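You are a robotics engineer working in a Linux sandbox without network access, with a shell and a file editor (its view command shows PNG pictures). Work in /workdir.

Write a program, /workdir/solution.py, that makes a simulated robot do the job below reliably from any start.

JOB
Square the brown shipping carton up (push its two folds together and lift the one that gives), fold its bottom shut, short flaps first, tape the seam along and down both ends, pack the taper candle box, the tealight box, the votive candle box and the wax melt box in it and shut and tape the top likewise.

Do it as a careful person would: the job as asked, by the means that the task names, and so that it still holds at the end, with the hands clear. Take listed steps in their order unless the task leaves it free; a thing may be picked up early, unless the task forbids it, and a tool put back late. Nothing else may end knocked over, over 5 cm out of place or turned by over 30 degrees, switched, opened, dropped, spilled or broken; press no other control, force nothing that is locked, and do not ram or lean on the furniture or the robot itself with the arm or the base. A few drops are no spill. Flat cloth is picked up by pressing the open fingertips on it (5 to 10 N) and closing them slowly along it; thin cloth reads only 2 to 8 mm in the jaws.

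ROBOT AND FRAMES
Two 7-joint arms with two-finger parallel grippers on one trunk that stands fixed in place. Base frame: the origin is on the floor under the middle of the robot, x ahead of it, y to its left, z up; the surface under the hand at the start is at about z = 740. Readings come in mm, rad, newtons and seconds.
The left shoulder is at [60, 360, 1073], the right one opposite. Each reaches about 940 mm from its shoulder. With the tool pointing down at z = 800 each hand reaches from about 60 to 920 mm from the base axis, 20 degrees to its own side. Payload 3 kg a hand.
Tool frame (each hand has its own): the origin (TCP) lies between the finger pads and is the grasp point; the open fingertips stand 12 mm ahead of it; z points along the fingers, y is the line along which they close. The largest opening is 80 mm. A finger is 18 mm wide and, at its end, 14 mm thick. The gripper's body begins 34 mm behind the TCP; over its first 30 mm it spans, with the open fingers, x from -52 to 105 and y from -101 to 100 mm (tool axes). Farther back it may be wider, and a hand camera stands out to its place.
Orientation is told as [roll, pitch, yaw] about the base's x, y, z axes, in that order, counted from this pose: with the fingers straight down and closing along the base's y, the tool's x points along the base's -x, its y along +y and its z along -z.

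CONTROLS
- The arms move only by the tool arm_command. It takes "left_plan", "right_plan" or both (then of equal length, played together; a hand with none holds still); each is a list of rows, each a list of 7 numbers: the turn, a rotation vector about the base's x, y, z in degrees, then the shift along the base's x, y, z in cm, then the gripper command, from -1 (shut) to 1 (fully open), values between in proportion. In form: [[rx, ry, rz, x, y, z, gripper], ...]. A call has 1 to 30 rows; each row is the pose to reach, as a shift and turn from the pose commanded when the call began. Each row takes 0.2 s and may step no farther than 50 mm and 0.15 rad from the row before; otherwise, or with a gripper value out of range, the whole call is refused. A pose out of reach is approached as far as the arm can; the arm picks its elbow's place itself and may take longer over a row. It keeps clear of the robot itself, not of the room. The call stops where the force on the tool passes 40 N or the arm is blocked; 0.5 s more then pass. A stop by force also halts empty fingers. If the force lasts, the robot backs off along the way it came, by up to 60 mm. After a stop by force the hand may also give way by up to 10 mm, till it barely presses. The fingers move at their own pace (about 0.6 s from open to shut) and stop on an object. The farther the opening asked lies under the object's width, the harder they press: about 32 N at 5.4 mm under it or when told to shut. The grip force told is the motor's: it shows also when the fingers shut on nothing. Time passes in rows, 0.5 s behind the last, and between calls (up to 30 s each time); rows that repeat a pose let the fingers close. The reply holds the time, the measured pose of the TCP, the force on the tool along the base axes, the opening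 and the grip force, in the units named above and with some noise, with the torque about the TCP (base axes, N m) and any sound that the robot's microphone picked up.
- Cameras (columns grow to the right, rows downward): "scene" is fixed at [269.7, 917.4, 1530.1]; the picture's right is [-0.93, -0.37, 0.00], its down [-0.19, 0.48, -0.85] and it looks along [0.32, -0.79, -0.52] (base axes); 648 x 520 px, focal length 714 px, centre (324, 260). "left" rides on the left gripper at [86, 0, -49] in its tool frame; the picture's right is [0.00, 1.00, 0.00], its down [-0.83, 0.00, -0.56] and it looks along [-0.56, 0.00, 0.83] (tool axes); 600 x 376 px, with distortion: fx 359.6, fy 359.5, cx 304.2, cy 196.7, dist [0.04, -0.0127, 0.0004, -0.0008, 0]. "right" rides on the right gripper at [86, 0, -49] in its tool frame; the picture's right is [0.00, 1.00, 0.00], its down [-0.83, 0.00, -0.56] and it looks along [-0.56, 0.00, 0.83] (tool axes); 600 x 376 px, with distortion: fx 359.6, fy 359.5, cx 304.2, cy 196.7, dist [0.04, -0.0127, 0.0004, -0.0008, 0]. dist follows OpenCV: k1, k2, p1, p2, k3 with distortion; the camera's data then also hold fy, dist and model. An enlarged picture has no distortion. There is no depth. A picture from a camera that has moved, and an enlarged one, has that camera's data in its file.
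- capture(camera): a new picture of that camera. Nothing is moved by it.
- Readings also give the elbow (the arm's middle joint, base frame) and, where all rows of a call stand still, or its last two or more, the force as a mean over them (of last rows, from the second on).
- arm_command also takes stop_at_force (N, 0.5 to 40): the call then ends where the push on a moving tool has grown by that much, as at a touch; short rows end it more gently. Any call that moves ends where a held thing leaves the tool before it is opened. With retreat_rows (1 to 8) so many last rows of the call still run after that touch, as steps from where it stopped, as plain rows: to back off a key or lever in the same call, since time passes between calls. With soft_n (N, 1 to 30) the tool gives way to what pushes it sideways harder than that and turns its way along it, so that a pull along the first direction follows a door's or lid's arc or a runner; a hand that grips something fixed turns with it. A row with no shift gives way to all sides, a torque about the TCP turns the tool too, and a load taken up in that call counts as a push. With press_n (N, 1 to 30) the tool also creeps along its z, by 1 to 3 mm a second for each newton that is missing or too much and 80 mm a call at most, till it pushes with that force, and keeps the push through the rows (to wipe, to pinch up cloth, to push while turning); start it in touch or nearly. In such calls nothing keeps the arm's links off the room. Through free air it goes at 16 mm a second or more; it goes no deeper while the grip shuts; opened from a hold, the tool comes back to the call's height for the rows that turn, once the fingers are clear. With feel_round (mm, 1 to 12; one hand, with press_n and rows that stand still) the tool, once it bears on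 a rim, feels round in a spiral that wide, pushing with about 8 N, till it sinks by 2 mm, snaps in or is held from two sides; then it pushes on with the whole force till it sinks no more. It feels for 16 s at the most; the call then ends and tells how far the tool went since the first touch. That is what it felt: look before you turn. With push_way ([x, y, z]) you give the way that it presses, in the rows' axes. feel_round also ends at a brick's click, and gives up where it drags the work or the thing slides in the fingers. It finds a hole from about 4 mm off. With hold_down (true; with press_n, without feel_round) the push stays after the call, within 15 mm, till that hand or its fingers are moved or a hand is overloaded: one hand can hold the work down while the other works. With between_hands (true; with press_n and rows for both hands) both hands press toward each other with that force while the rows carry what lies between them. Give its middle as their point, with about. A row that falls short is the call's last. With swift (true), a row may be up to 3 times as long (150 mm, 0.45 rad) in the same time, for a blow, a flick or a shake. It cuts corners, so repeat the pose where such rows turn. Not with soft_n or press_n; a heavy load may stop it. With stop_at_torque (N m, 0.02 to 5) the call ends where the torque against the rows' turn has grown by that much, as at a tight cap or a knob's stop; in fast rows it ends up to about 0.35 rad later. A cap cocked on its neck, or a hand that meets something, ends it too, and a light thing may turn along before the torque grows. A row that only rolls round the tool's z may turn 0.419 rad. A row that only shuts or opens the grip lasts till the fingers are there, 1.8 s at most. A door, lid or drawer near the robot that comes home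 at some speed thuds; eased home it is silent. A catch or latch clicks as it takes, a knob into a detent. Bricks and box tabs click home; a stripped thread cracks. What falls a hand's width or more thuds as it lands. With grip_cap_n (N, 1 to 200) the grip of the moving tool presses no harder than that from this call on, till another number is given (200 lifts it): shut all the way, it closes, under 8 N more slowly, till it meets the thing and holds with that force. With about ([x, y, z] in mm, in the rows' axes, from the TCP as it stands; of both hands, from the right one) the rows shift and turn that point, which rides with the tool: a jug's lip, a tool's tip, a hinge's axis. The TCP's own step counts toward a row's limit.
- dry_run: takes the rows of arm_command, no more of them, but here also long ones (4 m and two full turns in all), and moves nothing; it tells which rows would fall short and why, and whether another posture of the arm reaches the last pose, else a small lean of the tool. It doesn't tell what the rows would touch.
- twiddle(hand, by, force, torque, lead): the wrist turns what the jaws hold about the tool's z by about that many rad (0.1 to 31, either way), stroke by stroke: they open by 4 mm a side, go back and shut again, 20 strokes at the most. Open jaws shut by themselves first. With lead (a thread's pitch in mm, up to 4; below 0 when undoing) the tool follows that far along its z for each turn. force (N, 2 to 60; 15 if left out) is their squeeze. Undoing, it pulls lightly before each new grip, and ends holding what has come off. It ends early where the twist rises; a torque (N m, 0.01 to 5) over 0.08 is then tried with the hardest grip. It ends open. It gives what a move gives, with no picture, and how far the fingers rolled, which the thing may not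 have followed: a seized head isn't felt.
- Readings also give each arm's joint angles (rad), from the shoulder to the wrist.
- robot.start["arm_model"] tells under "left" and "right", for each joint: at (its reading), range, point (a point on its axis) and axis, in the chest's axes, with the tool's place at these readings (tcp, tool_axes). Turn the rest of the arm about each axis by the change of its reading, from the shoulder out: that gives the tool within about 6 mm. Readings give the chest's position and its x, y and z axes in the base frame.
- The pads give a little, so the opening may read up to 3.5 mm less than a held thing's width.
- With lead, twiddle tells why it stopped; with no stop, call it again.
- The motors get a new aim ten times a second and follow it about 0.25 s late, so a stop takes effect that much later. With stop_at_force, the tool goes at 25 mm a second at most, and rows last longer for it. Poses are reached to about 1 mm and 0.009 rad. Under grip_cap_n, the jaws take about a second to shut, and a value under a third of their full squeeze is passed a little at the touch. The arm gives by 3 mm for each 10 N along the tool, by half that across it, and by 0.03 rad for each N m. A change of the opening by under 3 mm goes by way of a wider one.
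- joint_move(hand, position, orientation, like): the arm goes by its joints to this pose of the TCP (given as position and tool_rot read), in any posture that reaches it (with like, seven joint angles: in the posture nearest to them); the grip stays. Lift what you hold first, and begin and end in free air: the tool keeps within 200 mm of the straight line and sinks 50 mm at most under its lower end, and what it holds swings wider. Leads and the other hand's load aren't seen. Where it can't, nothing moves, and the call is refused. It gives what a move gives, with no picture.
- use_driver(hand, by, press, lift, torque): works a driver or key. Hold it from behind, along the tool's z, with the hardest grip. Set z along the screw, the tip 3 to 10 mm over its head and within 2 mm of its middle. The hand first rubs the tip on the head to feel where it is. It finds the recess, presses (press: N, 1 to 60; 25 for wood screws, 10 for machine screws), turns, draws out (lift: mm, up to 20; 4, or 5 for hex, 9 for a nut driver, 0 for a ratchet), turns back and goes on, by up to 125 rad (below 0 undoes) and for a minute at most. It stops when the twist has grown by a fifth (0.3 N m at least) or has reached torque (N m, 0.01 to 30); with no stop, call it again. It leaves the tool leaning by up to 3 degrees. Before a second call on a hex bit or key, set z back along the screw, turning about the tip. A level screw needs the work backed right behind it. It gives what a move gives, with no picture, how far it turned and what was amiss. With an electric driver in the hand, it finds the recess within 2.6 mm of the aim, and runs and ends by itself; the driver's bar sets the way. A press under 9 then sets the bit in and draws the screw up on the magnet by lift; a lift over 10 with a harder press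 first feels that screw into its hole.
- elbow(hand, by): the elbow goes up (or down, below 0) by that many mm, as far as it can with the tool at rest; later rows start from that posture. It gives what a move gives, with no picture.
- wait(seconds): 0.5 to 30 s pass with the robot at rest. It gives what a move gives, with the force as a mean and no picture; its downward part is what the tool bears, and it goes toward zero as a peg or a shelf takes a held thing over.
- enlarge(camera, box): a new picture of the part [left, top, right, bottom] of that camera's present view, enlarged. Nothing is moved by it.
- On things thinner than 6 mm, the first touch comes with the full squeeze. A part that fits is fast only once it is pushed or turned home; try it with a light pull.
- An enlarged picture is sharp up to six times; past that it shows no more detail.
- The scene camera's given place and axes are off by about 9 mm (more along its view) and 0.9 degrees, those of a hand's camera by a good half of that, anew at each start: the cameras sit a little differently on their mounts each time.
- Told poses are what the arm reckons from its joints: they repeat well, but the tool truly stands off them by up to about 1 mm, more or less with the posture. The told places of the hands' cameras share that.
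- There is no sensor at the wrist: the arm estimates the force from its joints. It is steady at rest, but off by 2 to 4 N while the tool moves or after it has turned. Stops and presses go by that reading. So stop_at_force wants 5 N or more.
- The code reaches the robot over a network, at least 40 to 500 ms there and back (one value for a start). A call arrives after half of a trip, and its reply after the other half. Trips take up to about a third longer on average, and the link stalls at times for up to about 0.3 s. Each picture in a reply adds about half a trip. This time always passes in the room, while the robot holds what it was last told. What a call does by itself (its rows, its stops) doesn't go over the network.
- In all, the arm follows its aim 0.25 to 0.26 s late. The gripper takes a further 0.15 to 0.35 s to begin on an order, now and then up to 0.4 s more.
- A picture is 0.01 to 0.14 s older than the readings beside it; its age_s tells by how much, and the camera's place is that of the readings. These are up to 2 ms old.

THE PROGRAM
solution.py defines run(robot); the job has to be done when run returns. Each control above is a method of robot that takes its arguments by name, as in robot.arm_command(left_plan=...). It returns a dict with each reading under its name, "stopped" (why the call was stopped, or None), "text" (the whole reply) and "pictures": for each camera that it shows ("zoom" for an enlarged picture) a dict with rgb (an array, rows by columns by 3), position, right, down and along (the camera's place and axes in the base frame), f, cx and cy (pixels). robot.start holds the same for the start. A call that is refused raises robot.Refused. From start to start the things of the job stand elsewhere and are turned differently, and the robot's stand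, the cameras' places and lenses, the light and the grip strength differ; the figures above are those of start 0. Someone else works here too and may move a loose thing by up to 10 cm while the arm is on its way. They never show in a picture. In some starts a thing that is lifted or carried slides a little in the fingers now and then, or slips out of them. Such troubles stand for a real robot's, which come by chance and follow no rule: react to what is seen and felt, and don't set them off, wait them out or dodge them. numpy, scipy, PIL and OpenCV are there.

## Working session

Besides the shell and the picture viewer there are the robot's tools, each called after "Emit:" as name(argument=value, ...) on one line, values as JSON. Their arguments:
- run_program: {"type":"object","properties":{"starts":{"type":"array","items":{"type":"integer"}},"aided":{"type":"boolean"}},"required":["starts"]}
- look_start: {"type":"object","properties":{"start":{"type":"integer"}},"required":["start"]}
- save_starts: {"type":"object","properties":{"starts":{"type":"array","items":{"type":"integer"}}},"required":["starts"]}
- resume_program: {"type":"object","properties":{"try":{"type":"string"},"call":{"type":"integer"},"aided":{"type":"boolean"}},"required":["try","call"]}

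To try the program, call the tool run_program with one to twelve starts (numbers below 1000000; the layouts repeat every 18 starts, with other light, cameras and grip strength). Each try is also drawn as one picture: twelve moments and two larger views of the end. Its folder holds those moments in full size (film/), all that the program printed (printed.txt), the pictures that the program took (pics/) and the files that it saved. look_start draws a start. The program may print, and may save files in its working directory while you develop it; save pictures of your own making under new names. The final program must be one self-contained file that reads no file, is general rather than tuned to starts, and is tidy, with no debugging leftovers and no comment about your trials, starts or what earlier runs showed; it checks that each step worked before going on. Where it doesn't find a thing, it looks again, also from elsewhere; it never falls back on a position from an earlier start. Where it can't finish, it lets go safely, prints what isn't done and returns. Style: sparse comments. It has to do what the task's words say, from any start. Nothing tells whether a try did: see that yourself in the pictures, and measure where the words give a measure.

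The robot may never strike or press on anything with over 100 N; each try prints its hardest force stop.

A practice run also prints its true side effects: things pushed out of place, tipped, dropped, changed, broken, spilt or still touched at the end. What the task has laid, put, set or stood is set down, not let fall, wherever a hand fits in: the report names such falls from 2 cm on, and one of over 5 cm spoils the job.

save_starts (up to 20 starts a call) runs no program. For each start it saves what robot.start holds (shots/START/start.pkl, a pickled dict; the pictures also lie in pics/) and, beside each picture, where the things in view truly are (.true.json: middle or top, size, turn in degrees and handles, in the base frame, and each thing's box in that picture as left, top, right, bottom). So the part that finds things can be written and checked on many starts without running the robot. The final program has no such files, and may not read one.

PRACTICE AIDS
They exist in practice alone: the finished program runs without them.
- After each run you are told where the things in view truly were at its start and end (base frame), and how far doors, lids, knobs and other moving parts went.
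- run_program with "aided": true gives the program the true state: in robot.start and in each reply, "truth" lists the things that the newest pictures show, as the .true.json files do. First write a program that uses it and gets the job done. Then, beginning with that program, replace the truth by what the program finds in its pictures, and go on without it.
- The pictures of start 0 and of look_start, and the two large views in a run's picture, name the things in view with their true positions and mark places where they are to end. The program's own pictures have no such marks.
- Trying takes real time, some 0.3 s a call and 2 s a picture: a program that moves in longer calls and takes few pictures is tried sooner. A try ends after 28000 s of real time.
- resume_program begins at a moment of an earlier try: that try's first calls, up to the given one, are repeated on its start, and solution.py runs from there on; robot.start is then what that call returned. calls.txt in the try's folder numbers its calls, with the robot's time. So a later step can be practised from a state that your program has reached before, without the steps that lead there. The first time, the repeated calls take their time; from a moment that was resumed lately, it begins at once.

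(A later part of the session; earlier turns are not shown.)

View /workdir/v/m.png

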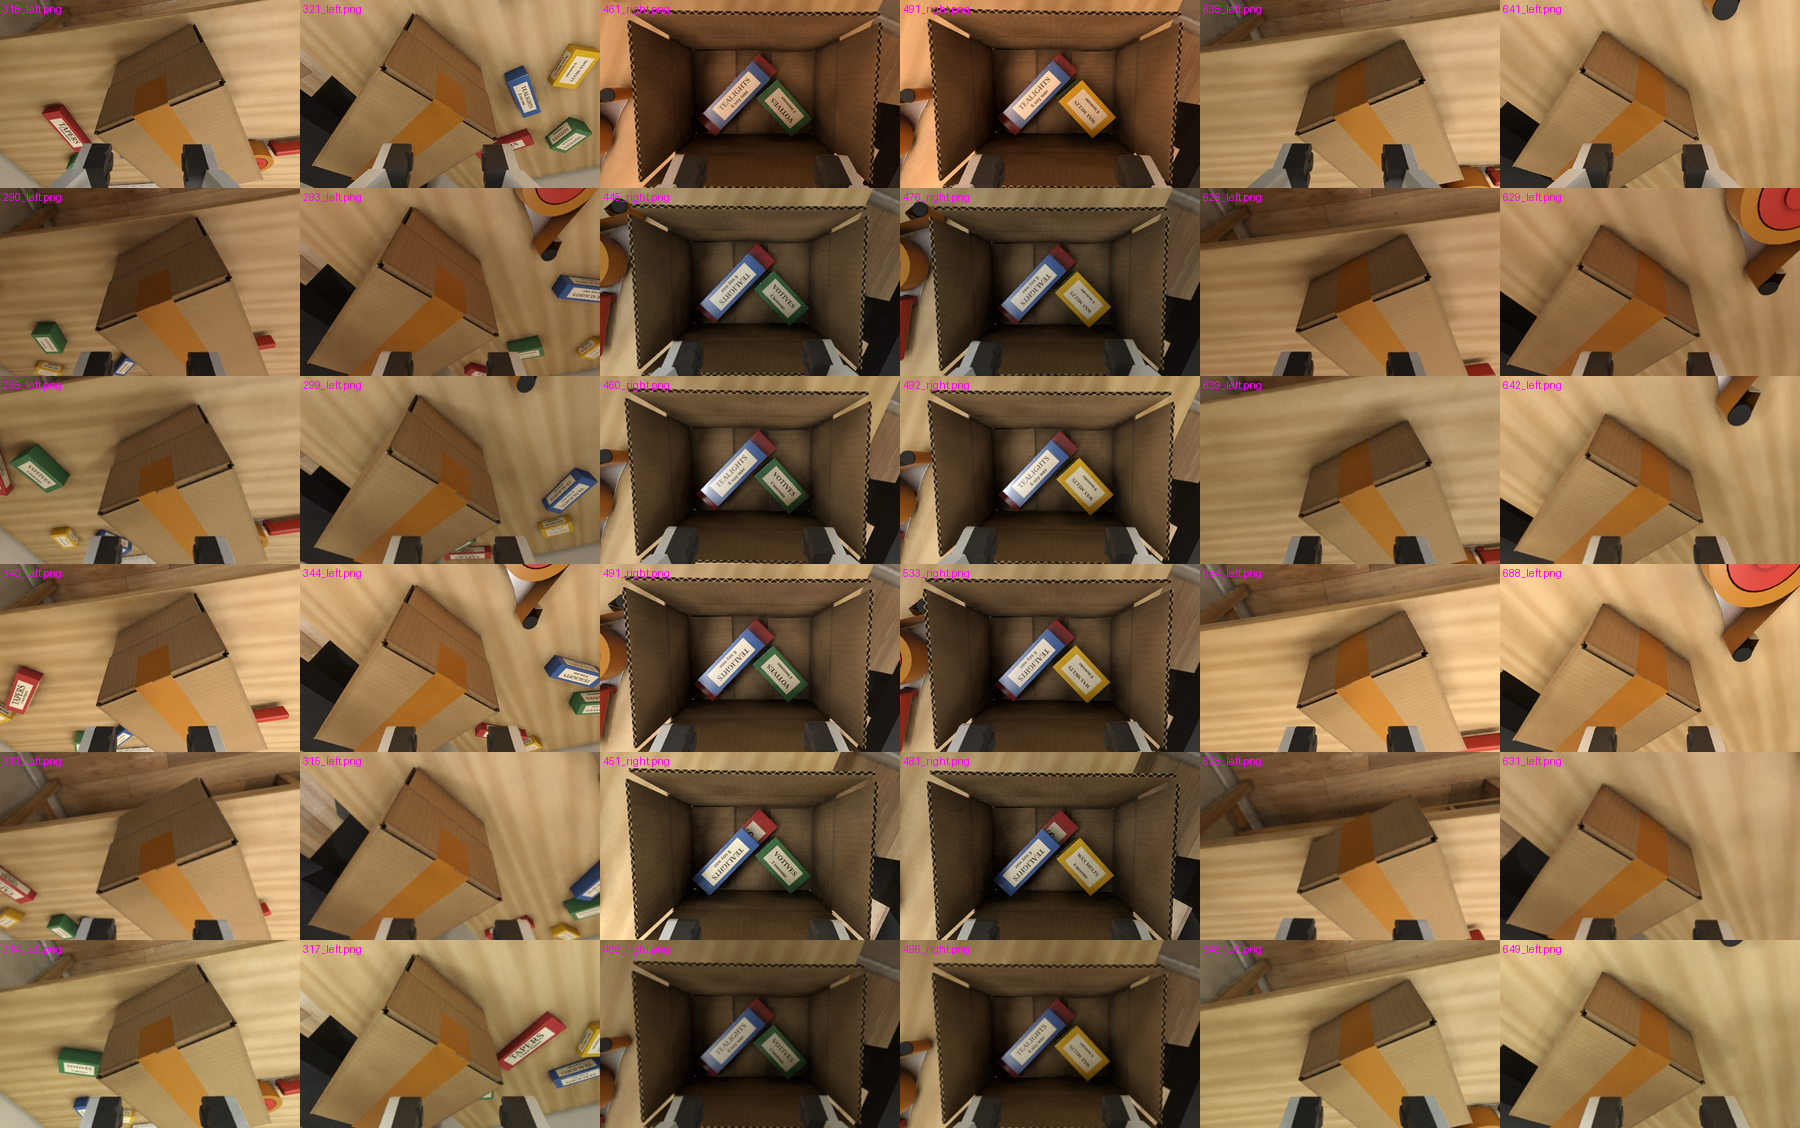

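View /workdir/v/m2.png

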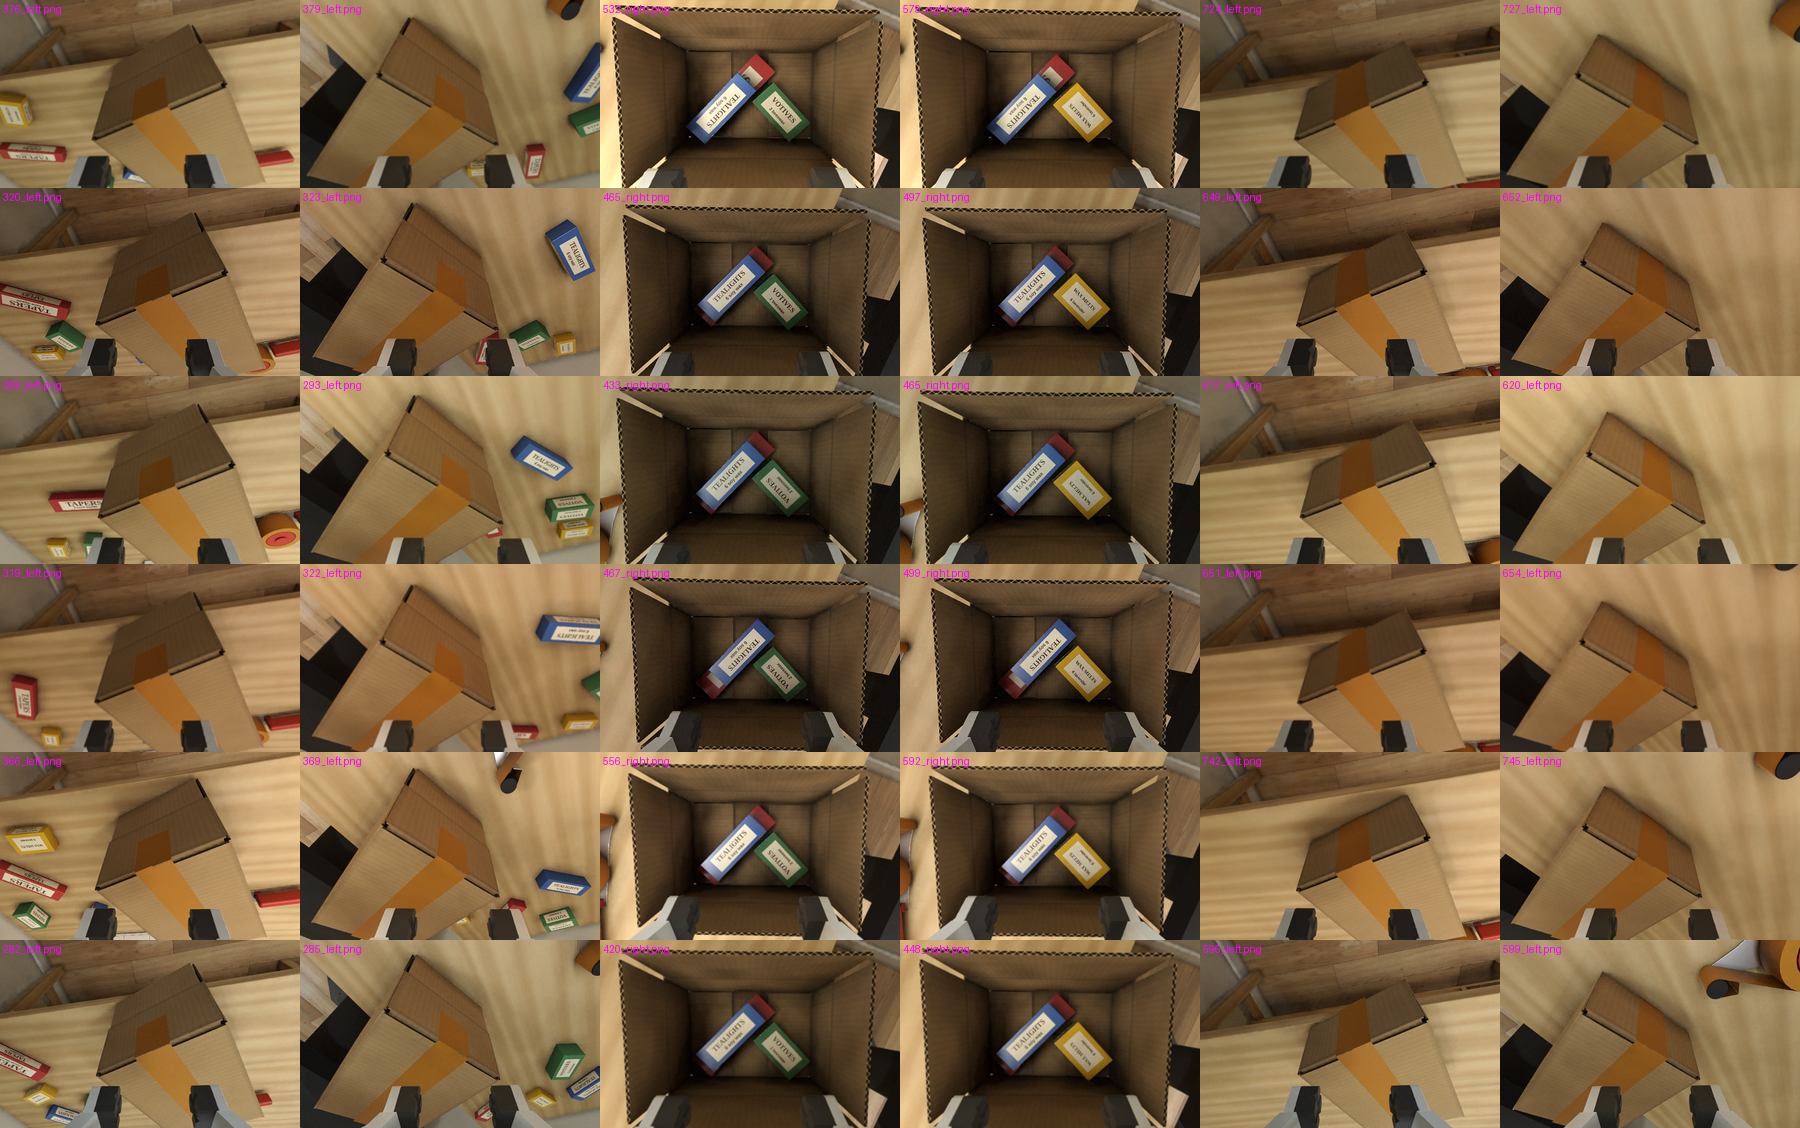

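```bash
cd /workdir; cmp solution.py runs/078_start170/solution.py && echo unchanged
```

```text
unchanged
```

Emit:
run_program(starts=[181,182,183,184,185,186,187,188,189,190,191,192])

```text
start 181: the program ran to its end; ended at 1404 s after 624 calls; force stops 0; side effects: none; picture: runs/079_start181/film.png
truly, at the start (base frame, mm): brown shipping carton middle [396.0, 19.0, 742.0], turned -81.0 degrees; taper candle box middle [392.0, -411.0, 753.0], turned -147.0 degrees; brown shipping carton inside top [352.0, 12.0, 828.0], turned -81.0 degrees; tealight box middle [688.0, -181.0, 757.0], turned -116.0 degrees; votive candle box middle [737.0, -352.0, 761.0], turned 109.0 degrees; wax melt box middle [526.0, -518.0, 754.0], turned 88.0 degrees; brown shipping carton left top flap middle [480.0, 67.0, 749.0], turned to 0.0 degrees (shut 90.0, open 0.0); brown shipping carton front top flap middle [489.0, 33.0, 742.0], turned to 0.0 degrees (shut 90.0, open 0.0); brown shipping carton left wall middle [391.0, 54.0, 749.0], turned to 2.0 degrees (shut 90.0, open 0.0); brown shipping carton right wall middle [427.0, -184.0, 745.0], turned to 2.0 degrees (shut 90.0, open 0.0); brown shipping carton right bottom flap middle [338.0, -197.0, 745.0], turned to -0.0 degrees (shut 90.0, open 0.0); brown shipping carton back wall middle [422.0, -149.0, 752.0], turned to 178.0 degrees (shut 90.0, open 0.0); brown shipping carton back bottom flap middle [329.0, -163.0, 752.0], turned to 0.0 degrees (shut 90.0, open 0.0); brown shipping carton right top flap middle [516.0, -170.0, 745.0], turned to -0.0 degrees (shut 90.0, open 0.0); brown shipping carton left bottom flap middle [302.0, 40.0, 749.0], turned to 0.0 degrees (shut 90.0, open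 0.0); brown shipping carton back top flap middle [515.0, -135.0, 752.0], turned to 0.0 degrees (shut 90.0, open 0.0)
truly, at the end (base frame, mm): brown shipping carton middle [439.0, 73.0, 792.0], turned 16.0 degrees; brown shipping carton back top flap middle [476.0, -52.0, 843.0], turned to 90.3 degrees (shut 90.0, open 0.0); brown shipping carton back wall middle [488.0, -93.0, 792.0], turned to 90.6 degrees (shut 90.0, open 0.0); brown shipping carton left top flap middle [388.0, -31.0, 839.0], turned to 90.0 degrees (shut 90.0, open 0.0); brown shipping carton right top flap middle [539.0, 11.0, 839.0], turned to 90.0 degrees (shut 90.0, open 0.0); brown shipping carton front top flap middle [451.0, 32.0, 843.0], turned to 90.2 degrees (shut 90.0, open 0.0); brown shipping carton left wall middle [346.0, -44.0, 792.0], turned to 89.4 degrees (shut 90.0, open 0.0); brown shipping carton right wall middle [581.0, 23.0, 792.0], turned to 89.4 degrees (shut 90.0, open 0.0)
truly, parts that move: brown shipping carton left top flap turns from 90 (shut) to 0 (open) degrees: 0 at the start, 0 to 103.8 on the way, 90 at the end; brown shipping carton front top flap turns from 90 (shut) to 0 (open) degrees: 0 at the start, -0.6 to 90.3 on the way, 90.2 at the end; brown shipping carton left wall turns from 90 (shut) to 0 (open) degrees: 2 at the start, 2 to 132.1 on the way, 89.4 at the end; brown shipping carton right wall turns from 90 (shut) to 0 (open) degrees: 2 at the start, 2 to 89.9 on the way, 89.4 at the end; brown shipping carton right bottom flap turns from 90 (shut) to 0 (open) degrees: -0 at the start, -0 to 120.4 on the way, 89.7 at the end; brown shipping carton back wall turns from 90 (shut) to 0 (open) degrees: 178 at the start, 47.9 to 178 on the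 way, 90.6 at the end; brown shipping carton back bottom flap turns from 90 (shut) to 0 (open) degrees: 0 at the start, -2.9 to 90.3 on the way, 90 at the end; brown shipping carton right top flap turns from 90 (shut) to 0 (open) degrees: -0 at the start, -0 to 110 on the way, 90 at the end

start 182: the program ran to its end; ended at 1128 s after 585 calls; force stops 0; side effects: none; picture: runs/079_start182/film.png
truly, at the start (base frame, mm): brown shipping carton middle [530.0, 55.0, 742.0], turned -90.0 degrees; taper candle box middle [435.0, -343.0, 753.0], turned 113.0 degrees; brown shipping carton inside top [485.0, 55.0, 828.0], turned -90.0 degrees; tealight box middle [583.0, -304.0, 757.0], turned -93.0 degrees; votive candle box middle [837.0, -135.0, 761.0], turned -135.0 degrees; wax melt box middle [704.0, -440.0, 754.0], turned 137.0 degrees; brown shipping carton left bottom flap middle [440.0, 90.0, 749.0], turned to 0.0 degrees (shut 90.0, open 0.0); brown shipping carton left wall middle [530.0, 90.0, 749.0], turned to 2.0 degrees (shut 90.0, open 0.0); brown shipping carton front bottom flap middle [436.0, 55.0, 742.0], turned to 0.0 degrees (shut 90.0, open 0.0); brown shipping carton left top flap middle [620.0, 90.0, 749.0], turned to 0.0 degrees (shut 90.0, open 0.0); brown shipping carton front top flap middle [624.0, 55.0, 742.0], turned to 0.0 degrees (shut 90.0, open 0.0); brown shipping carton back bottom flap middle [436.0, -115.0, 752.0], turned to 0.0 degrees (shut 90.0, open 0.0); brown shipping carton back wall middle [530.0, -115.0, 752.0], turned to 178.0 degrees (shut 90.0, open 0.0); brown shipping carton right bottom flap middle [440.0, -150.0, 745.0], turned to -0.0 degrees (shut 90.0, open 0.0); brown shipping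 carton right wall middle [530.0, -150.0, 745.0], turned to 2.0 degrees (shut 90.0, open 0.0); brown shipping carton back top flap middle [624.0, -115.0, 752.0], turned to 0.0 degrees (shut 90.0, open 0.0)
truly, at the end (base frame, mm): brown shipping carton middle [462.0, 114.0, 792.0], turned 22.0 degrees; brown shipping carton back top flap middle [512.0, -7.0, 843.0], turned to 90.3 degrees (shut 90.0, open 0.0); brown shipping carton back wall middle [528.0, -47.0, 792.0], turned to 90.8 degrees (shut 90.0, open 0.0); brown shipping carton left top flap middle [421.0, 5.0, 839.0], turned to 90.0 degrees (shut 90.0, open 0.0); brown shipping carton right top flap middle [568.0, 62.0, 839.0], turned to 90.0 degrees (shut 90.0, open 0.0); brown shipping carton left wall middle [382.0, -12.0, 792.0], turned to 89.2 degrees (shut 90.0, open 0.0); brown shipping carton front top flap middle [478.0, 74.0, 843.0], turned to 90.2 degrees (shut 90.0, open 0.0)
truly, parts that move: brown shipping carton left bottom flap turns from 90 (shut) to 0 (open) degrees: 0 at the start, 0 to 121 on the way, 89.7 at the end; brown shipping carton left wall turns from 90 (shut) to 0 (open) degrees: 2 at the start, 2 to 135 on the way, 89.2 at the end; brown shipping carton front bottom flap turns from 90 (shut) to 0 (open) degrees: 0 at the start, -1.5 to 90.3 on the way, 90 at the end; brown shipping carton left top flap turns from 90 (shut) to 0 (open) degrees: 0 at the start, 0 to 103.6 on the way, 90 at the end; brown shipping carton front top flap turns from 90 (shut) to 0 (open) degrees: 0 at the start, -0.4 to 90.3 on the way, 90.2 at the end; brown shipping carton back bottom flap turns from 90 (shut) to 0 (open) degrees: 0 at the start, -2.9 to 90.3 on the way, 90 at the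 end; brown shipping carton back wall turns from 90 (shut) to 0 (open) degrees: 178 at the start, 45 to 178 on the way, 90.8 at the end; brown shipping carton right bottom flap turns from 90 (shut) to 0 (open) degrees: -0 at the start, -0 to 120.3 on the way, 89.7 at the end

start 183: the program ran to its end; ended at 1576 s after 666 calls; force stops 0; side effects: none; picture: runs/079_start183/film.png
truly, at the start (base frame, mm): brown shipping carton middle [562.0, 153.0, 742.0], turned -105.0 degrees; taper candle box middle [600.0, -254.0, 753.0], turned 5.0 degrees; brown shipping carton inside top [519.0, 164.0, 828.0], turned -105.0 degrees; tealight box middle [705.0, -76.0, 757.0], turned -89.0 degrees; votive candle box middle [773.0, -277.0, 761.0], turned -140.0 degrees; wax melt box middle [841.0, -57.0, 754.0], turned -128.0 degrees; brown shipping carton left wall middle [571.0, 187.0, 749.0], turned to 2.0 degrees (shut 90.0, open 0.0); brown shipping carton left top flap middle [658.0, 164.0, 749.0], turned to 0.0 degrees (shut 90.0, open 0.0); brown shipping carton left bottom flap middle [484.0, 210.0, 749.0], turned to 0.0 degrees (shut 90.0, open 0.0); red tape gun middle [766.0, 293.0, 769.0], turned -84.0 degrees; brown shipping carton front top flap middle [652.0, 129.0, 742.0], turned to 0.0 degrees (shut 90.0, open 0.0); brown shipping carton front bottom flap middle [471.0, 177.0, 742.0], turned to 0.0 degrees (shut 90.0, open 0.0); brown shipping carton right top flap middle [596.0, -68.0, 745.0], turned to -0.0 degrees (shut 90.0, open 0.0); brown shipping carton back top flap middle [609.0, -35.0, 752.0], turned to 0.0 degrees (shut 90.0, open 0.0); brown shipping carton back wall middle [518.0, -11.0, 752.0], turned to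 178.0 degrees (shut 90.0, open 0.0); brown shipping carton back bottom flap middle [428.0, 13.0, 752.0], turned to 0.0 degrees (shut 90.0, open 0.0)
truly, at the end (base frame, mm): brown shipping carton middle [491.0, 130.0, 792.0], turned 21.0 degrees; brown shipping carton back top flap middle [540.0, 8.0, 843.0], turned to 90.3 degrees (shut 90.0, open 0.0); brown shipping carton back wall middle [555.0, -32.0, 792.0], turned to 90.7 degrees (shut 90.0, open 0.0); brown shipping carton left top flap middle [450.0, 21.0, 839.0], turned to 90.0 degrees (shut 90.0, open 0.0); brown shipping carton front top flap middle [507.0, 89.0, 843.0], turned to 90.2 degrees (shut 90.0, open 0.0); brown shipping carton left wall middle [409.0, 5.0, 792.0], turned to 89.3 degrees (shut 90.0, open 0.0)
truly, parts that move: brown shipping carton left wall turns from 90 (shut) to 0 (open) degrees: 2 at the start, 2 to 133.1 on the way, 89.3 at the end; brown shipping carton left top flap turns from 90 (shut) to 0 (open) degrees: 0 at the start, 0 to 103.8 on the way, 90 at the end; brown shipping carton left bottom flap turns from 90 (shut) to 0 (open) degrees: 0 at the start, 0 to 120.3 on the way, 89.7 at the end; brown shipping carton front top flap turns from 90 (shut) to 0 (open) degrees: 0 at the start, -0.7 to 90.3 on the way, 90.2 at the end; brown shipping carton front bottom flap turns from 90 (shut) to 0 (open) degrees: 0 at the start, -1.5 to 90.3 on the way, 90 at the end; brown shipping carton right top flap turns from 90 (shut) to 0 (open) degrees: -0 at the start, -0 to 110 on the way, 90 at the end; brown shipping carton back top flap turns from 90 (shut) to 0 (open) degrees: 0 at the start, -1.9 to 90.3 on the way, 90.3 at the end; brown shipping carton back wall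 turns from 90 (shut) to 0 (open) degrees: 178 at the start, 46.9 to 178 on the way, 90.7 at the end
Folding and taping the bottom: stopped in row 1 (left hand): the held thing left the tool; the commanded pose is now the measured one.

start 184: the program ran to its end; ended at 1207 s after 599 calls; force stops 0; side effects: none; picture: runs/079_start184/film.png
truly, at the start (base frame, mm): brown shipping carton middle [530.0, 105.0, 742.0], turned -90.0 degrees; taper candle box middle [564.0, -319.0, 753.0], turned 118.0 degrees; brown shipping carton inside top [485.0, 105.0, 828.0], turned -90.0 degrees; tealight box middle [818.0, -17.0, 757.0], turned 93.0 degrees; votive candle box middle [725.0, -66.0, 761.0], turned -173.0 degrees; wax melt box middle [702.0, -293.0, 754.0], turned 58.0 degrees; brown shipping carton left bottom flap middle [440.0, 140.0, 749.0], turned to 0.0 degrees (shut 90.0, open 0.0); brown shipping carton left wall middle [530.0, 140.0, 749.0], turned to 2.0 degrees (shut 90.0, open 0.0); brown shipping carton right wall middle [530.0, -100.0, 745.0], turned to 2.0 degrees (shut 90.0, open 0.0); brown shipping carton right top flap middle [620.0, -100.0, 745.0], turned to -0.0 degrees (shut 90.0, open 0.0); brown shipping carton front bottom flap middle [436.0, 105.0, 742.0], turned to 0.0 degrees (shut 90.0, open 0.0); brown shipping carton back wall middle [530.0, -65.0, 752.0], turned to 178.0 degrees (shut 90.0, open 0.0); brown shipping carton back top flap middle [624.0, -65.0, 752.0], turned to 0.0 degrees (shut 90.0, open 0.0); brown shipping carton left top flap middle [620.0, 140.0, 749.0], turned to 0.0 degrees (shut 90.0, open 0.0); brown shipping carton front top flap middle [624.0, 105.0, 742.0], turned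 to 0.0 degrees (shut 90.0, open 0.0); brown shipping carton back bottom flap middle [436.0, -65.0, 752.0], turned to 0.0 degrees (shut 90.0, open 0.0)
truly, at the end (base frame, mm): brown shipping carton middle [457.0, 107.0, 792.0], turned 20.0 degrees; brown shipping carton back top flap middle [503.0, -15.0, 843.0], turned to 90.3 degrees (shut 90.0, open 0.0); brown shipping carton back wall middle [518.0, -55.0, 792.0], turned to 90.8 degrees (shut 90.0, open 0.0); brown shipping carton left top flap middle [413.0, 0.0, 839.0], turned to 90.0 degrees (shut 90.0, open 0.0); brown shipping carton right top flap middle [562.0, 53.0, 839.0], turned to 90.0 degrees (shut 90.0, open 0.0); brown shipping carton left wall middle [373.0, -15.0, 792.0], turned to 89.2 degrees (shut 90.0, open 0.0); brown shipping carton front top flap middle [472.0, 67.0, 843.0], turned to 90.2 degrees (shut 90.0, open 0.0)
truly, parts that move: brown shipping carton left bottom flap turns from 90 (shut) to 0 (open) degrees: 0 at the start, 0 to 120.9 on the way, 89.7 at the end; brown shipping carton left wall turns from 90 (shut) to 0 (open) degrees: 2 at the start, 2 to 133 on the way, 89.2 at the end; brown shipping carton right wall turns from 90 (shut) to 0 (open) degrees: 2 at the start, 2 to 89.9 on the way, 89.2 at the end; brown shipping carton right top flap turns from 90 (shut) to 0 (open) degrees: -0 at the start, -0 to 110.1 on the way, 90 at the end; brown shipping carton front bottom flap turns from 90 (shut) to 0 (open) degrees: 0 at the start, -1.5 to 90.3 on the way, 90 at the end; brown shipping carton back wall turns from 90 (shut) to 0 (open) degrees: 178 at the start, 47 to 178 on the way, 90.8 at the end; brown shipping carton back top flap turns from 90 (shut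) to 0 (open) degrees: 0 at the start, -2.6 to 90.3 on the way, 90.3 at the end; brown shipping carton left top flap turns from 90 (shut) to 0 (open) degrees: 0 at the start, 0 to 103.8 on the way, 90 at the end

start 185: the program ran to its end; ended at 1384 s after 588 calls; force stops 0; side effects: none; picture: runs/079_start185/film.png
truly, at the start (base frame, mm): brown shipping carton middle [593.0, 44.0, 742.0], turned -84.0 degrees; taper candle box middle [550.0, -336.0, 753.0], turned 5.0 degrees; brown shipping carton inside top [549.0, 40.0, 829.0], turned -84.0 degrees; tealight box middle [883.0, -181.0, 757.0], turned 161.0 degrees; votive candle box middle [755.0, -278.0, 761.0], turned 14.0 degrees; wax melt box middle [761.0, -384.0, 754.0], turned 8.0 degrees; brown shipping carton left wall middle [590.0, 79.0, 749.0], turned to 2.0 degrees (shut 90.0, open 0.0); brown shipping carton left bottom flap middle [501.0, 70.0, 749.0], turned to 0.0 degrees (shut 90.0, open 0.0); brown shipping carton left top flap middle [680.0, 88.0, 749.0], turned to 0.0 degrees (shut 90.0, open 0.0); brown shipping carton right bottom flap middle [524.0, -169.0, 745.0], turned to -0.0 degrees (shut 90.0, open 0.0); brown shipping carton back bottom flap middle [517.0, -134.0, 752.0], turned to 0.0 degrees (shut 90.0, open 0.0); brown shipping carton front bottom flap middle [500.0, 35.0, 742.0], turned to -0.0 degrees (shut 90.0, open 0.0); brown shipping carton front top flap middle [687.0, 53.0, 742.0], turned to -0.0 degrees (shut 90.0, open 0.0); brown shipping carton back wall middle [610.0, -125.0, 752.0], turned to 178.0 degrees (shut 90.0, open 0.0); red tape gun middle [854.0, 271.0, 769.0], turned -80.0 degrees; brown shipping carton back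 top flap middle [703.0, -116.0, 752.0], turned to 0.0 degrees (shut 90.0, open 0.0)
truly, at the end (base frame, mm): brown shipping carton middle [498.0, 141.0, 792.0], turned 21.0 degrees; brown shipping carton back top flap middle [547.0, 21.0, 843.0], turned to 90.3 degrees (shut 90.0, open 0.0); brown shipping carton back wall middle [563.0, -20.0, 792.0], turned to 90.7 degrees (shut 90.0, open 0.0); brown shipping carton front top flap middle [514.0, 101.0, 843.0], turned to 90.2 degrees (shut 90.0, open 0.0)
truly, parts that move: brown shipping carton left wall turns from 90 (shut) to 0 (open) degrees: 2 at the start, 2 to 132.6 on the way, 89.3 at the end; brown shipping carton left bottom flap turns from 90 (shut) to 0 (open) degrees: 0 at the start, 0 to 120.1 on the way, 89.7 at the end; brown shipping carton left top flap turns from 90 (shut) to 0 (open) degrees: 0 at the start, 0 to 103.8 on the way, 90 at the end; brown shipping carton right bottom flap turns from 90 (shut) to 0 (open) degrees: -0 at the start, -0 to 122 on the way, 89.7 at the end; brown shipping carton back bottom flap turns from 90 (shut) to 0 (open) degrees: 0 at the start, -3.1 to 90.3 on the way, 90 at the end; brown shipping carton front bottom flap turns from 90 (shut) to 0 (open) degrees: -0 at the start, -1.5 to 90.3 on the way, 90 at the end; brown shipping carton front top flap turns from 90 (shut) to 0 (open) degrees: -0 at the start, -0.5 to 90.3 on the way, 90.2 at the end; brown shipping carton back wall turns from 90 (shut) to 0 (open) degrees: 178 at the start, 47.4 to 178 on the way, 90.7 at the end

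start 186: the program ran to its end; ended at 1142 s after 594 calls; force stops 0; side effects: none; picture: runs/079_start186/film.png
truly, at the start (base frame, mm): taper candle box middle [548.0, -289.0, 753.0], turned -166.0 degrees; brown shipping carton inside top [462.0, 99.0, 829.0], turned -87.0 degrees; tealight box middle [738.0, -104.0, 757.0], turned 129.0 degrees; votive candle box middle [769.0, -256.0, 761.0], turned -101.0 degrees; wax melt box middle [524.0, -452.0, 754.0], turned -92.0 degrees; brown shipping carton right wall middle [519.0, -103.0, 745.0], turned to 2.0 degrees (shut 90.0, open 0.0); brown shipping carton right bottom flap middle [429.0, -108.0, 745.0], turned to -0.0 degrees (shut 90.0, open 0.0); brown shipping carton back wall middle [516.0, -67.0, 752.0], turned to 178.0 degrees (shut 90.0, open 0.0); brown shipping carton right top flap middle [608.0, -97.0, 745.0], turned to -0.0 degrees (shut 90.0, open 0.0); red tape gun middle [683.0, 258.0, 769.0], turned -76.0 degrees; brown shipping carton back bottom flap middle [423.0, -73.0, 752.0], turned to 0.0 degrees (shut 90.0, open 0.0); brown shipping carton back top flap middle [610.0, -62.0, 752.0], turned to 0.0 degrees (shut 90.0, open 0.0); brown shipping carton left top flap middle [594.0, 143.0, 749.0], turned to 0.0 degrees (shut 90.0, open 0.0); brown shipping carton front top flap middle [600.0, 108.0, 742.0], turned to -0.0 degrees (shut 90.0, open 0.0); brown shipping carton left wall middle [504.0, 137.0, 749.0], turned to 2.0 degrees (shut 90.0, open 0.0); carton leaflet middle [962.0, 85.0, 873.0], turned -84.0 degrees
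truly, at the end (base frame, mm): brown shipping carton middle [459.0, 95.0, 792.0], turned 21.0 degrees; brown shipping carton back top flap middle [507.0, -26.0, 843.0], turned to 90.3 degrees (shut 90.0, open 0.0); brown shipping carton back wall middle [523.0, -67.0, 792.0], turned to 90.7 degrees (shut 90.0, open 0.0); brown shipping carton left top flap middle [417.0, -13.0, 839.0], turned to 90.0 degrees (shut 90.0, open 0.0); brown shipping carton right top flap middle [564.0, 42.0, 839.0], turned to 90.0 degrees (shut 90.0, open 0.0); brown shipping carton left wall middle [377.0, -29.0, 792.0], turned to 89.3 degrees (shut 90.0, open 0.0); brown shipping carton front top flap middle [474.0, 55.0, 843.0], turned to 90.2 degrees (shut 90.0, open 0.0); red tape gun middle [678.0, 264.0, 769.0], turned -76.0 degrees
truly, parts that move: brown shipping carton right wall turns from 90 (shut) to 0 (open) degrees: 2 at the start, 2 to 90.1 on the way, 89.3 at the end; brown shipping carton right bottom flap turns from 90 (shut) to 0 (open) degrees: -0 at the start, -0 to 120.4 on the way, 89.7 at the end; brown shipping carton back wall turns from 90 (shut) to 0 (open) degrees: 178 at the start, 45 to 178 on the way, 90.7 at the end; brown shipping carton right top flap turns from 90 (shut) to 0 (open) degrees: -0 at the start, -0 to 110.1 on the way, 90 at the end; brown shipping carton back bottom flap turns from 90 (shut) to 0 (open) degrees: 0 at the start, -3 to 90.3 on the way, 90 at the end; brown shipping carton back top flap turns from 90 (shut) to 0 (open) degrees: 0 at the start, -3.5 to 90.3 on the way, 90.3 at the end; brown shipping carton left top flap turns from 90 (shut) to 0 (open) degrees: 0 at the start, 0 to 103.8 on the way, 90 at the end; brown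 shipping carton front top flap turns from 90 (shut) to 0 (open) degrees: -0 at the start, -0.5 to 90.3 on the way, 90.2 at the end

start 187: the program ran to its end; ended at 1442 s after 717 calls; force stops 0; side effects: none; picture: runs/079_start187/film.png
truly, at the start (base frame, mm): brown shipping carton middle [545.0, 81.0, 742.0], turned -80.0 degrees; taper candle box middle [408.0, -386.0, 753.0], turned 141.0 degrees; brown shipping carton inside top [501.0, 73.0, 828.0], turned -80.0 degrees; tealight box middle [810.0, -28.0, 757.0], turned 76.0 degrees; votive candle box middle [646.0, -272.0, 761.0], turned 14.0 degrees; wax melt box middle [820.0, -380.0, 754.0], turned -7.0 degrees; brown shipping carton left wall middle [539.0, 116.0, 749.0], turned to 2.0 degrees (shut 90.0, open 0.0); brown shipping carton left bottom flap middle [450.0, 100.0, 749.0], turned to 0.0 degrees (shut 90.0, open 0.0); brown shipping carton left top flap middle [627.0, 132.0, 749.0], turned to 0.0 degrees (shut 90.0, open 0.0); brown shipping carton front bottom flap middle [452.0, 65.0, 742.0], turned to 0.0 degrees (shut 90.0, open 0.0); brown shipping carton front top flap middle [637.0, 98.0, 742.0], turned to 0.0 degrees (shut 90.0, open 0.0); brown shipping carton back wall middle [575.0, -86.0, 752.0], turned to 178.0 degrees (shut 90.0, open 0.0); brown shipping carton back bottom flap middle [482.0, -102.0, 752.0], turned to 0.0 degrees (shut 90.0, open 0.0); brown shipping carton back top flap middle [667.0, -70.0, 752.0], turned to 0.0 degrees (shut 90.0, open 0.0); brown shipping carton right wall middle [581.0, -121.0, 745.0], turned to 2.0 degrees (shut 90.0, open 0.0); red tape gun middle [767.0, 278.0, 769.0], turned -99.0 degrees
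truly, at the end (base frame, mm): brown shipping carton middle [460.0, 112.0, 792.0], turned 22.0 degrees; brown shipping carton back top flap middle [511.0, -8.0, 843.0], turned to 90.3 degrees (shut 90.0, open 0.0); brown shipping carton back wall middle [527.0, -48.0, 792.0], turned to 90.8 degrees (shut 90.0, open 0.0); brown shipping carton left top flap middle [421.0, 3.0, 839.0], turned to 90.0 degrees (shut 90.0, open 0.0); brown shipping carton right top flap middle [567.0, 61.0, 839.0], turned to 90.0 degrees (shut 90.0, open 0.0); brown shipping carton left wall middle [381.0, -14.0, 792.0], turned to 89.2 degrees (shut 90.0, open 0.0); brown shipping carton front top flap middle [476.0, 72.0, 843.0], turned to 90.2 degrees (shut 90.0, open 0.0)
truly, parts that move: brown shipping carton left wall turns from 90 (shut) to 0 (open) degrees: 2 at the start, 2 to 135 on the way, 89.2 at the end; brown shipping carton left bottom flap turns from 90 (shut) to 0 (open) degrees: 0 at the start, 0 to 121.1 on the way, 89.7 at the end; brown shipping carton left top flap turns from 90 (shut) to 0 (open) degrees: 0 at the start, 0 to 103.7 on the way, 90 at the end; brown shipping carton front bottom flap turns from 90 (shut) to 0 (open) degrees: 0 at the start, -1.4 to 90.3 on the way, 90 at the end; brown shipping carton front top flap turns from 90 (shut) to 0 (open) degrees: 0 at the start, -0.2 to 90.3 on the way, 90.2 at the end; brown shipping carton back wall turns from 90 (shut) to 0 (open) degrees: 178 at the start, 45 to 178 on the way, 90.8 at the end; brown shipping carton back bottom flap turns from 90 (shut) to 0 (open) degrees: 0 at the start, -3 to 90.3 on the way, 90 at the end; brown shipping carton back top flap turns from 90 (shut) to 0 (open) degrees: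 0 at the start, -2.2 to 90.3 on the way, 90.3 at the end
Packing the wax melt box: stopped in row 6 (right hand): the held thing left the tool; the commanded pose is now the measured one.
Packing the wax melt box: stopped in row 16 (right hand): the held thing left the tool; the commanded pose is now the measured one.

start 188: the program ran to its end; ended at 1294 s after 673 calls; force stops 2, the hardest at 40 N; side effects: none; picture: runs/079_start188/film.png
truly, at the start (base frame, mm): brown shipping carton middle [486.0, 33.0, 742.0], turned -67.0 degrees; taper candle box middle [462.0, -467.0, 753.0], turned -57.0 degrees; brown shipping carton inside top [445.0, 15.0, 828.0], turned -67.0 degrees; tealight box middle [813.0, -171.0, 757.0], turned 144.0 degrees; votive candle box middle [635.0, -348.0, 761.0], turned -5.0 degrees; wax melt box middle [822.0, -453.0, 754.0], turned -132.0 degrees; brown shipping carton left top flap middle [555.0, 100.0, 749.0], turned to 0.0 degrees (shut 90.0, open 0.0); brown shipping carton front top flap middle [572.0, 69.0, 742.0], turned to 0.0 degrees (shut 90.0, open 0.0); brown shipping carton left wall middle [472.0, 65.0, 749.0], turned to 2.0 degrees (shut 90.0, open 0.0); red tape gun middle [770.0, 138.0, 769.0], turned -79.0 degrees; brown shipping carton back bottom flap middle [466.0, -160.0, 752.0], turned to 0.0 degrees (shut 90.0, open 0.0); brown shipping carton back wall middle [552.0, -124.0, 752.0], turned to 178.0 degrees (shut 90.0, open 0.0); brown shipping carton back top flap middle [638.0, -87.0, 752.0], turned to 0.0 degrees (shut 90.0, open 0.0); brown shipping carton left bottom flap middle [389.0, 30.0, 749.0], turned to 0.0 degrees (shut 90.0, open 0.0); brown shipping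 carton front bottom flap middle [399.0, -4.0, 742.0], turned to 0.0 degrees (shut 90.0, open 0.0)
truly, at the end (base frame, mm): brown shipping carton middle [457.0, 114.0, 792.0], turned 22.0 degrees; brown shipping carton back top flap middle [507.0, -7.0, 843.0], turned to 90.3 degrees (shut 90.0, open 0.0); brown shipping carton back wall middle [523.0, -47.0, 792.0], turned to 90.6 degrees (shut 90.0, open 0.0); brown shipping carton right top flap middle [563.0, 62.0, 839.0], turned to 90.0 degrees (shut 90.0, open 0.0); brown shipping carton front top flap middle [473.0, 74.0, 843.0], turned to 90.2 degrees (shut 90.0, open 0.0)
truly, parts that move: brown shipping carton left top flap turns from 90 (shut) to 0 (open) degrees: 0 at the start, 0 to 103.8 on the way, 90 at the end; brown shipping carton front top flap turns from 90 (shut) to 0 (open) degrees: 0 at the start, -0.1 to 90.3 on the way, 90.2 at the end; brown shipping carton left wall turns from 90 (shut) to 0 (open) degrees: 2 at the start, 2 to 132.9 on the way, 89.4 at the end; brown shipping carton back bottom flap turns from 90 (shut) to 0 (open) degrees: 0 at the start, -3 to 90.3 on the way, 90 at the end; brown shipping carton back wall turns from 90 (shut) to 0 (open) degrees: 178 at the start, 47.1 to 178 on the way, 90.6 at the end; brown shipping carton back top flap turns from 90 (shut) to 0 (open) degrees: 0 at the start, -2.3 to 90.3 on the way, 90.3 at the end; brown shipping carton left bottom flap turns from 90 (shut) to 0 (open) degrees: 0 at the start, 0 to 120.6 on the way, 89.7 at the end; brown shipping carton front bottom flap turns from 90 (shut) to 0 (open) degrees: 0 at the start, -1.5 to 90.3 on the way, 90 at the end
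Squaring the carton: stopped in row 12 (left hand): the force on the tool passed its limit at 40 N (the readings are from after the stop); the commanded pose is now the measured one.
Squaring the carton: stopped in row 10 (left hand): the force on the tool passed its limit at 40 N (the readings are from after the stop); the commanded pose is now the measured one.

start 189: the program ran to its end; ended at 1186 s after 656 calls; force stops 0; side effects: none; picture: runs/079_start189/film.png
truly, at the start (base frame, mm): brown shipping carton middle [551.0, 148.0, 742.0], turned -115.0 degrees; taper candle box middle [416.0, -375.0, 753.0], turned 156.0 degrees; brown shipping carton inside top [510.0, 167.0, 828.0], turned -115.0 degrees; tealight box middle [773.0, -202.0, 757.0], turned -138.0 degrees; votive candle box middle [443.0, -263.0, 761.0], turned 17.0 degrees; wax melt box middle [724.0, -349.0, 754.0], turned -179.0 degrees; brown shipping carton right top flap middle [546.0, -76.0, 745.0], turned to -0.0 degrees (shut 90.0, open 0.0); brown shipping carton left bottom flap middle [484.0, 218.0, 749.0], turned to 0.0 degrees (shut 90.0, open 0.0); brown shipping carton front bottom flap middle [466.0, 188.0, 742.0], turned to 0.0 degrees (shut 90.0, open 0.0); brown shipping carton left wall middle [565.0, 180.0, 749.0], turned to 2.0 degrees (shut 90.0, open 0.0); brown shipping carton back top flap middle [564.0, -46.0, 752.0], turned to 0.0 degrees (shut 90.0, open 0.0); brown shipping carton right wall middle [464.0, -38.0, 745.0], turned to 2.0 degrees (shut 90.0, open 0.0); brown shipping carton back wall middle [479.0, -6.0, 752.0], turned to 178.0 degrees (shut 90.0, open 0.0); brown shipping carton left top flap middle [647.0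, 142.0, 749.0], turned to 0.0 degrees (shut 90.0, open 0.0); brown shipping carton front top flap middle [636.0, 109.0, 742.0], turned to 0.0 degrees (shut 90.0, open 0.0); brown shipping carton right bottom flap middle [383.0, 0.0, 745.0], turned to -0.0 degrees (shut 90.0, open 0.0)
truly, at the end (base frame, mm): brown shipping carton middle [461.0, 113.0, 792.0], turned 21.0 degrees; brown shipping carton back top flap middle [509.0, -8.0, 843.0], turned to 90.3 degrees (shut 90.0, open 0.0); brown shipping carton back wall middle [525.0, -48.0, 792.0], turned to 90.7 degrees (shut 90.0, open 0.0); brown shipping carton left top flap middle [419.0, 5.0, 839.0], turned to 90.0 degrees (shut 90.0, open 0.0); brown shipping carton right top flap middle [566.0, 60.0, 839.0], turned to 90.0 degrees (shut 90.0, open 0.0); brown shipping carton left wall middle [379.0, -11.0, 792.0], turned to 89.3 degrees (shut 90.0, open 0.0); brown shipping carton front top flap middle [476.0, 73.0, 843.0], turned to 90.2 degrees (shut 90.0, open 0.0)
truly, parts that move: brown shipping carton right top flap turns from 90 (shut) to 0 (open) degrees: -0 at the start, -0 to 110 on the way, 90 at the end; brown shipping carton left bottom flap turns from 90 (shut) to 0 (open) degrees: 0 at the start, 0 to 120.6 on the way, 89.7 at the end; brown shipping carton front bottom flap turns from 90 (shut) to 0 (open) degrees: 0 at the start, -1.5 to 90.3 on the way, 90 at the end; brown shipping carton left wall turns from 90 (shut) to 0 (open) degrees: 2 at the start, 2 to 133.5 on the way, 89.3 at the end; brown shipping carton back top flap turns from 90 (shut) to 0 (open) degrees: 0 at the start, -2.3 to 90.3 on the way, 90.3 at the end; brown shipping carton right wall turns from 90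 (shut) to 0 (open) degrees: 2 at the start, 2 to 89.9 on the way, 89.3 at the end; brown shipping carton back wall turns from 90 (shut) to 0 (open) degrees: 178 at the start, 46.5 to 178 on the way, 90.7 at the end; brown shipping carton left top flap turns from 90 (shut) to 0 (open) degrees: 0 at the start, 0 to 103.8 on the way, 90 at the end
Folding and taping the top: stopped in row 18 (left hand): the held thing left the tool; the commanded pose is now the measured one.

start 190: the program ran to its end; ended at 1353 s after 614 calls; force stops 0; side effects: none; picture: runs/079_start190/film.png
truly, at the start (base frame, mm): brown shipping carton middle [504.0, 92.0, 742.0], turned -90.0 degrees; taper candle box middle [544.0, -382.0, 753.0], turned 136.0 degrees; brown shipping carton inside top [460.0, 92.0, 829.0], turned -90.0 degrees; tealight box middle [792.0, -183.0, 757.0], turned 134.0 degrees; votive candle box middle [824.0, -326.0, 761.0], turned 159.0 degrees; wax melt box middle [617.0, -507.0, 754.0], turned -165.0 degrees; brown shipping carton left top flap middle [594.0, 128.0, 749.0], turned to 0.0 degrees (shut 90.0, open 0.0); brown shipping carton front top flap middle [598.0, 92.0, 742.0], turned to -0.0 degrees (shut 90.0, open 0.0); red tape gun middle [754.0, 171.0, 769.0], turned -80.0 degrees; brown shipping carton left wall middle [504.0, 127.0, 749.0], turned to 2.0 degrees (shut 90.0, open 0.0); brown shipping carton left bottom flap middle [414.0, 127.0, 749.0], turned to 0.0 degrees (shut 90.0, open 0.0); brown shipping carton back top flap middle [598.0, -77.0, 752.0], turned to 0.0 degrees (shut 90.0, open 0.0); brown shipping carton front bottom flap middle [410.0, 92.0, 742.0], turned to -0.0 degrees (shut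 90.0, open 0.0); brown shipping carton right bottom flap middle [415.0, -113.0, 745.0], turned to -0.0 degrees (shut 90.0, open 0.0); brown shipping carton right wall middle [505.0, -113.0, 745.0], turned to 2.0 degrees (shut 90.0, open 0.0); brown shipping carton back wall middle [505.0, -78.0, 752.0], turned to 178.0 degrees (shut 90.0, open 0.0)
truly, at the end (base frame, mm): brown shipping carton middle [463.0, 117.0, 792.0], turned 22.0 degrees; brown shipping carton back top flap middle [515.0, -3.0, 843.0], turned to 90.3 degrees (shut 90.0, open 0.0); brown shipping carton back wall middle [531.0, -43.0, 792.0], turned to 90.8 degrees (shut 90.0, open 0.0); brown shipping carton right top flap middle [570.0, 66.0, 839.0], turned to 90.0 degrees (shut 90.0, open 0.0)
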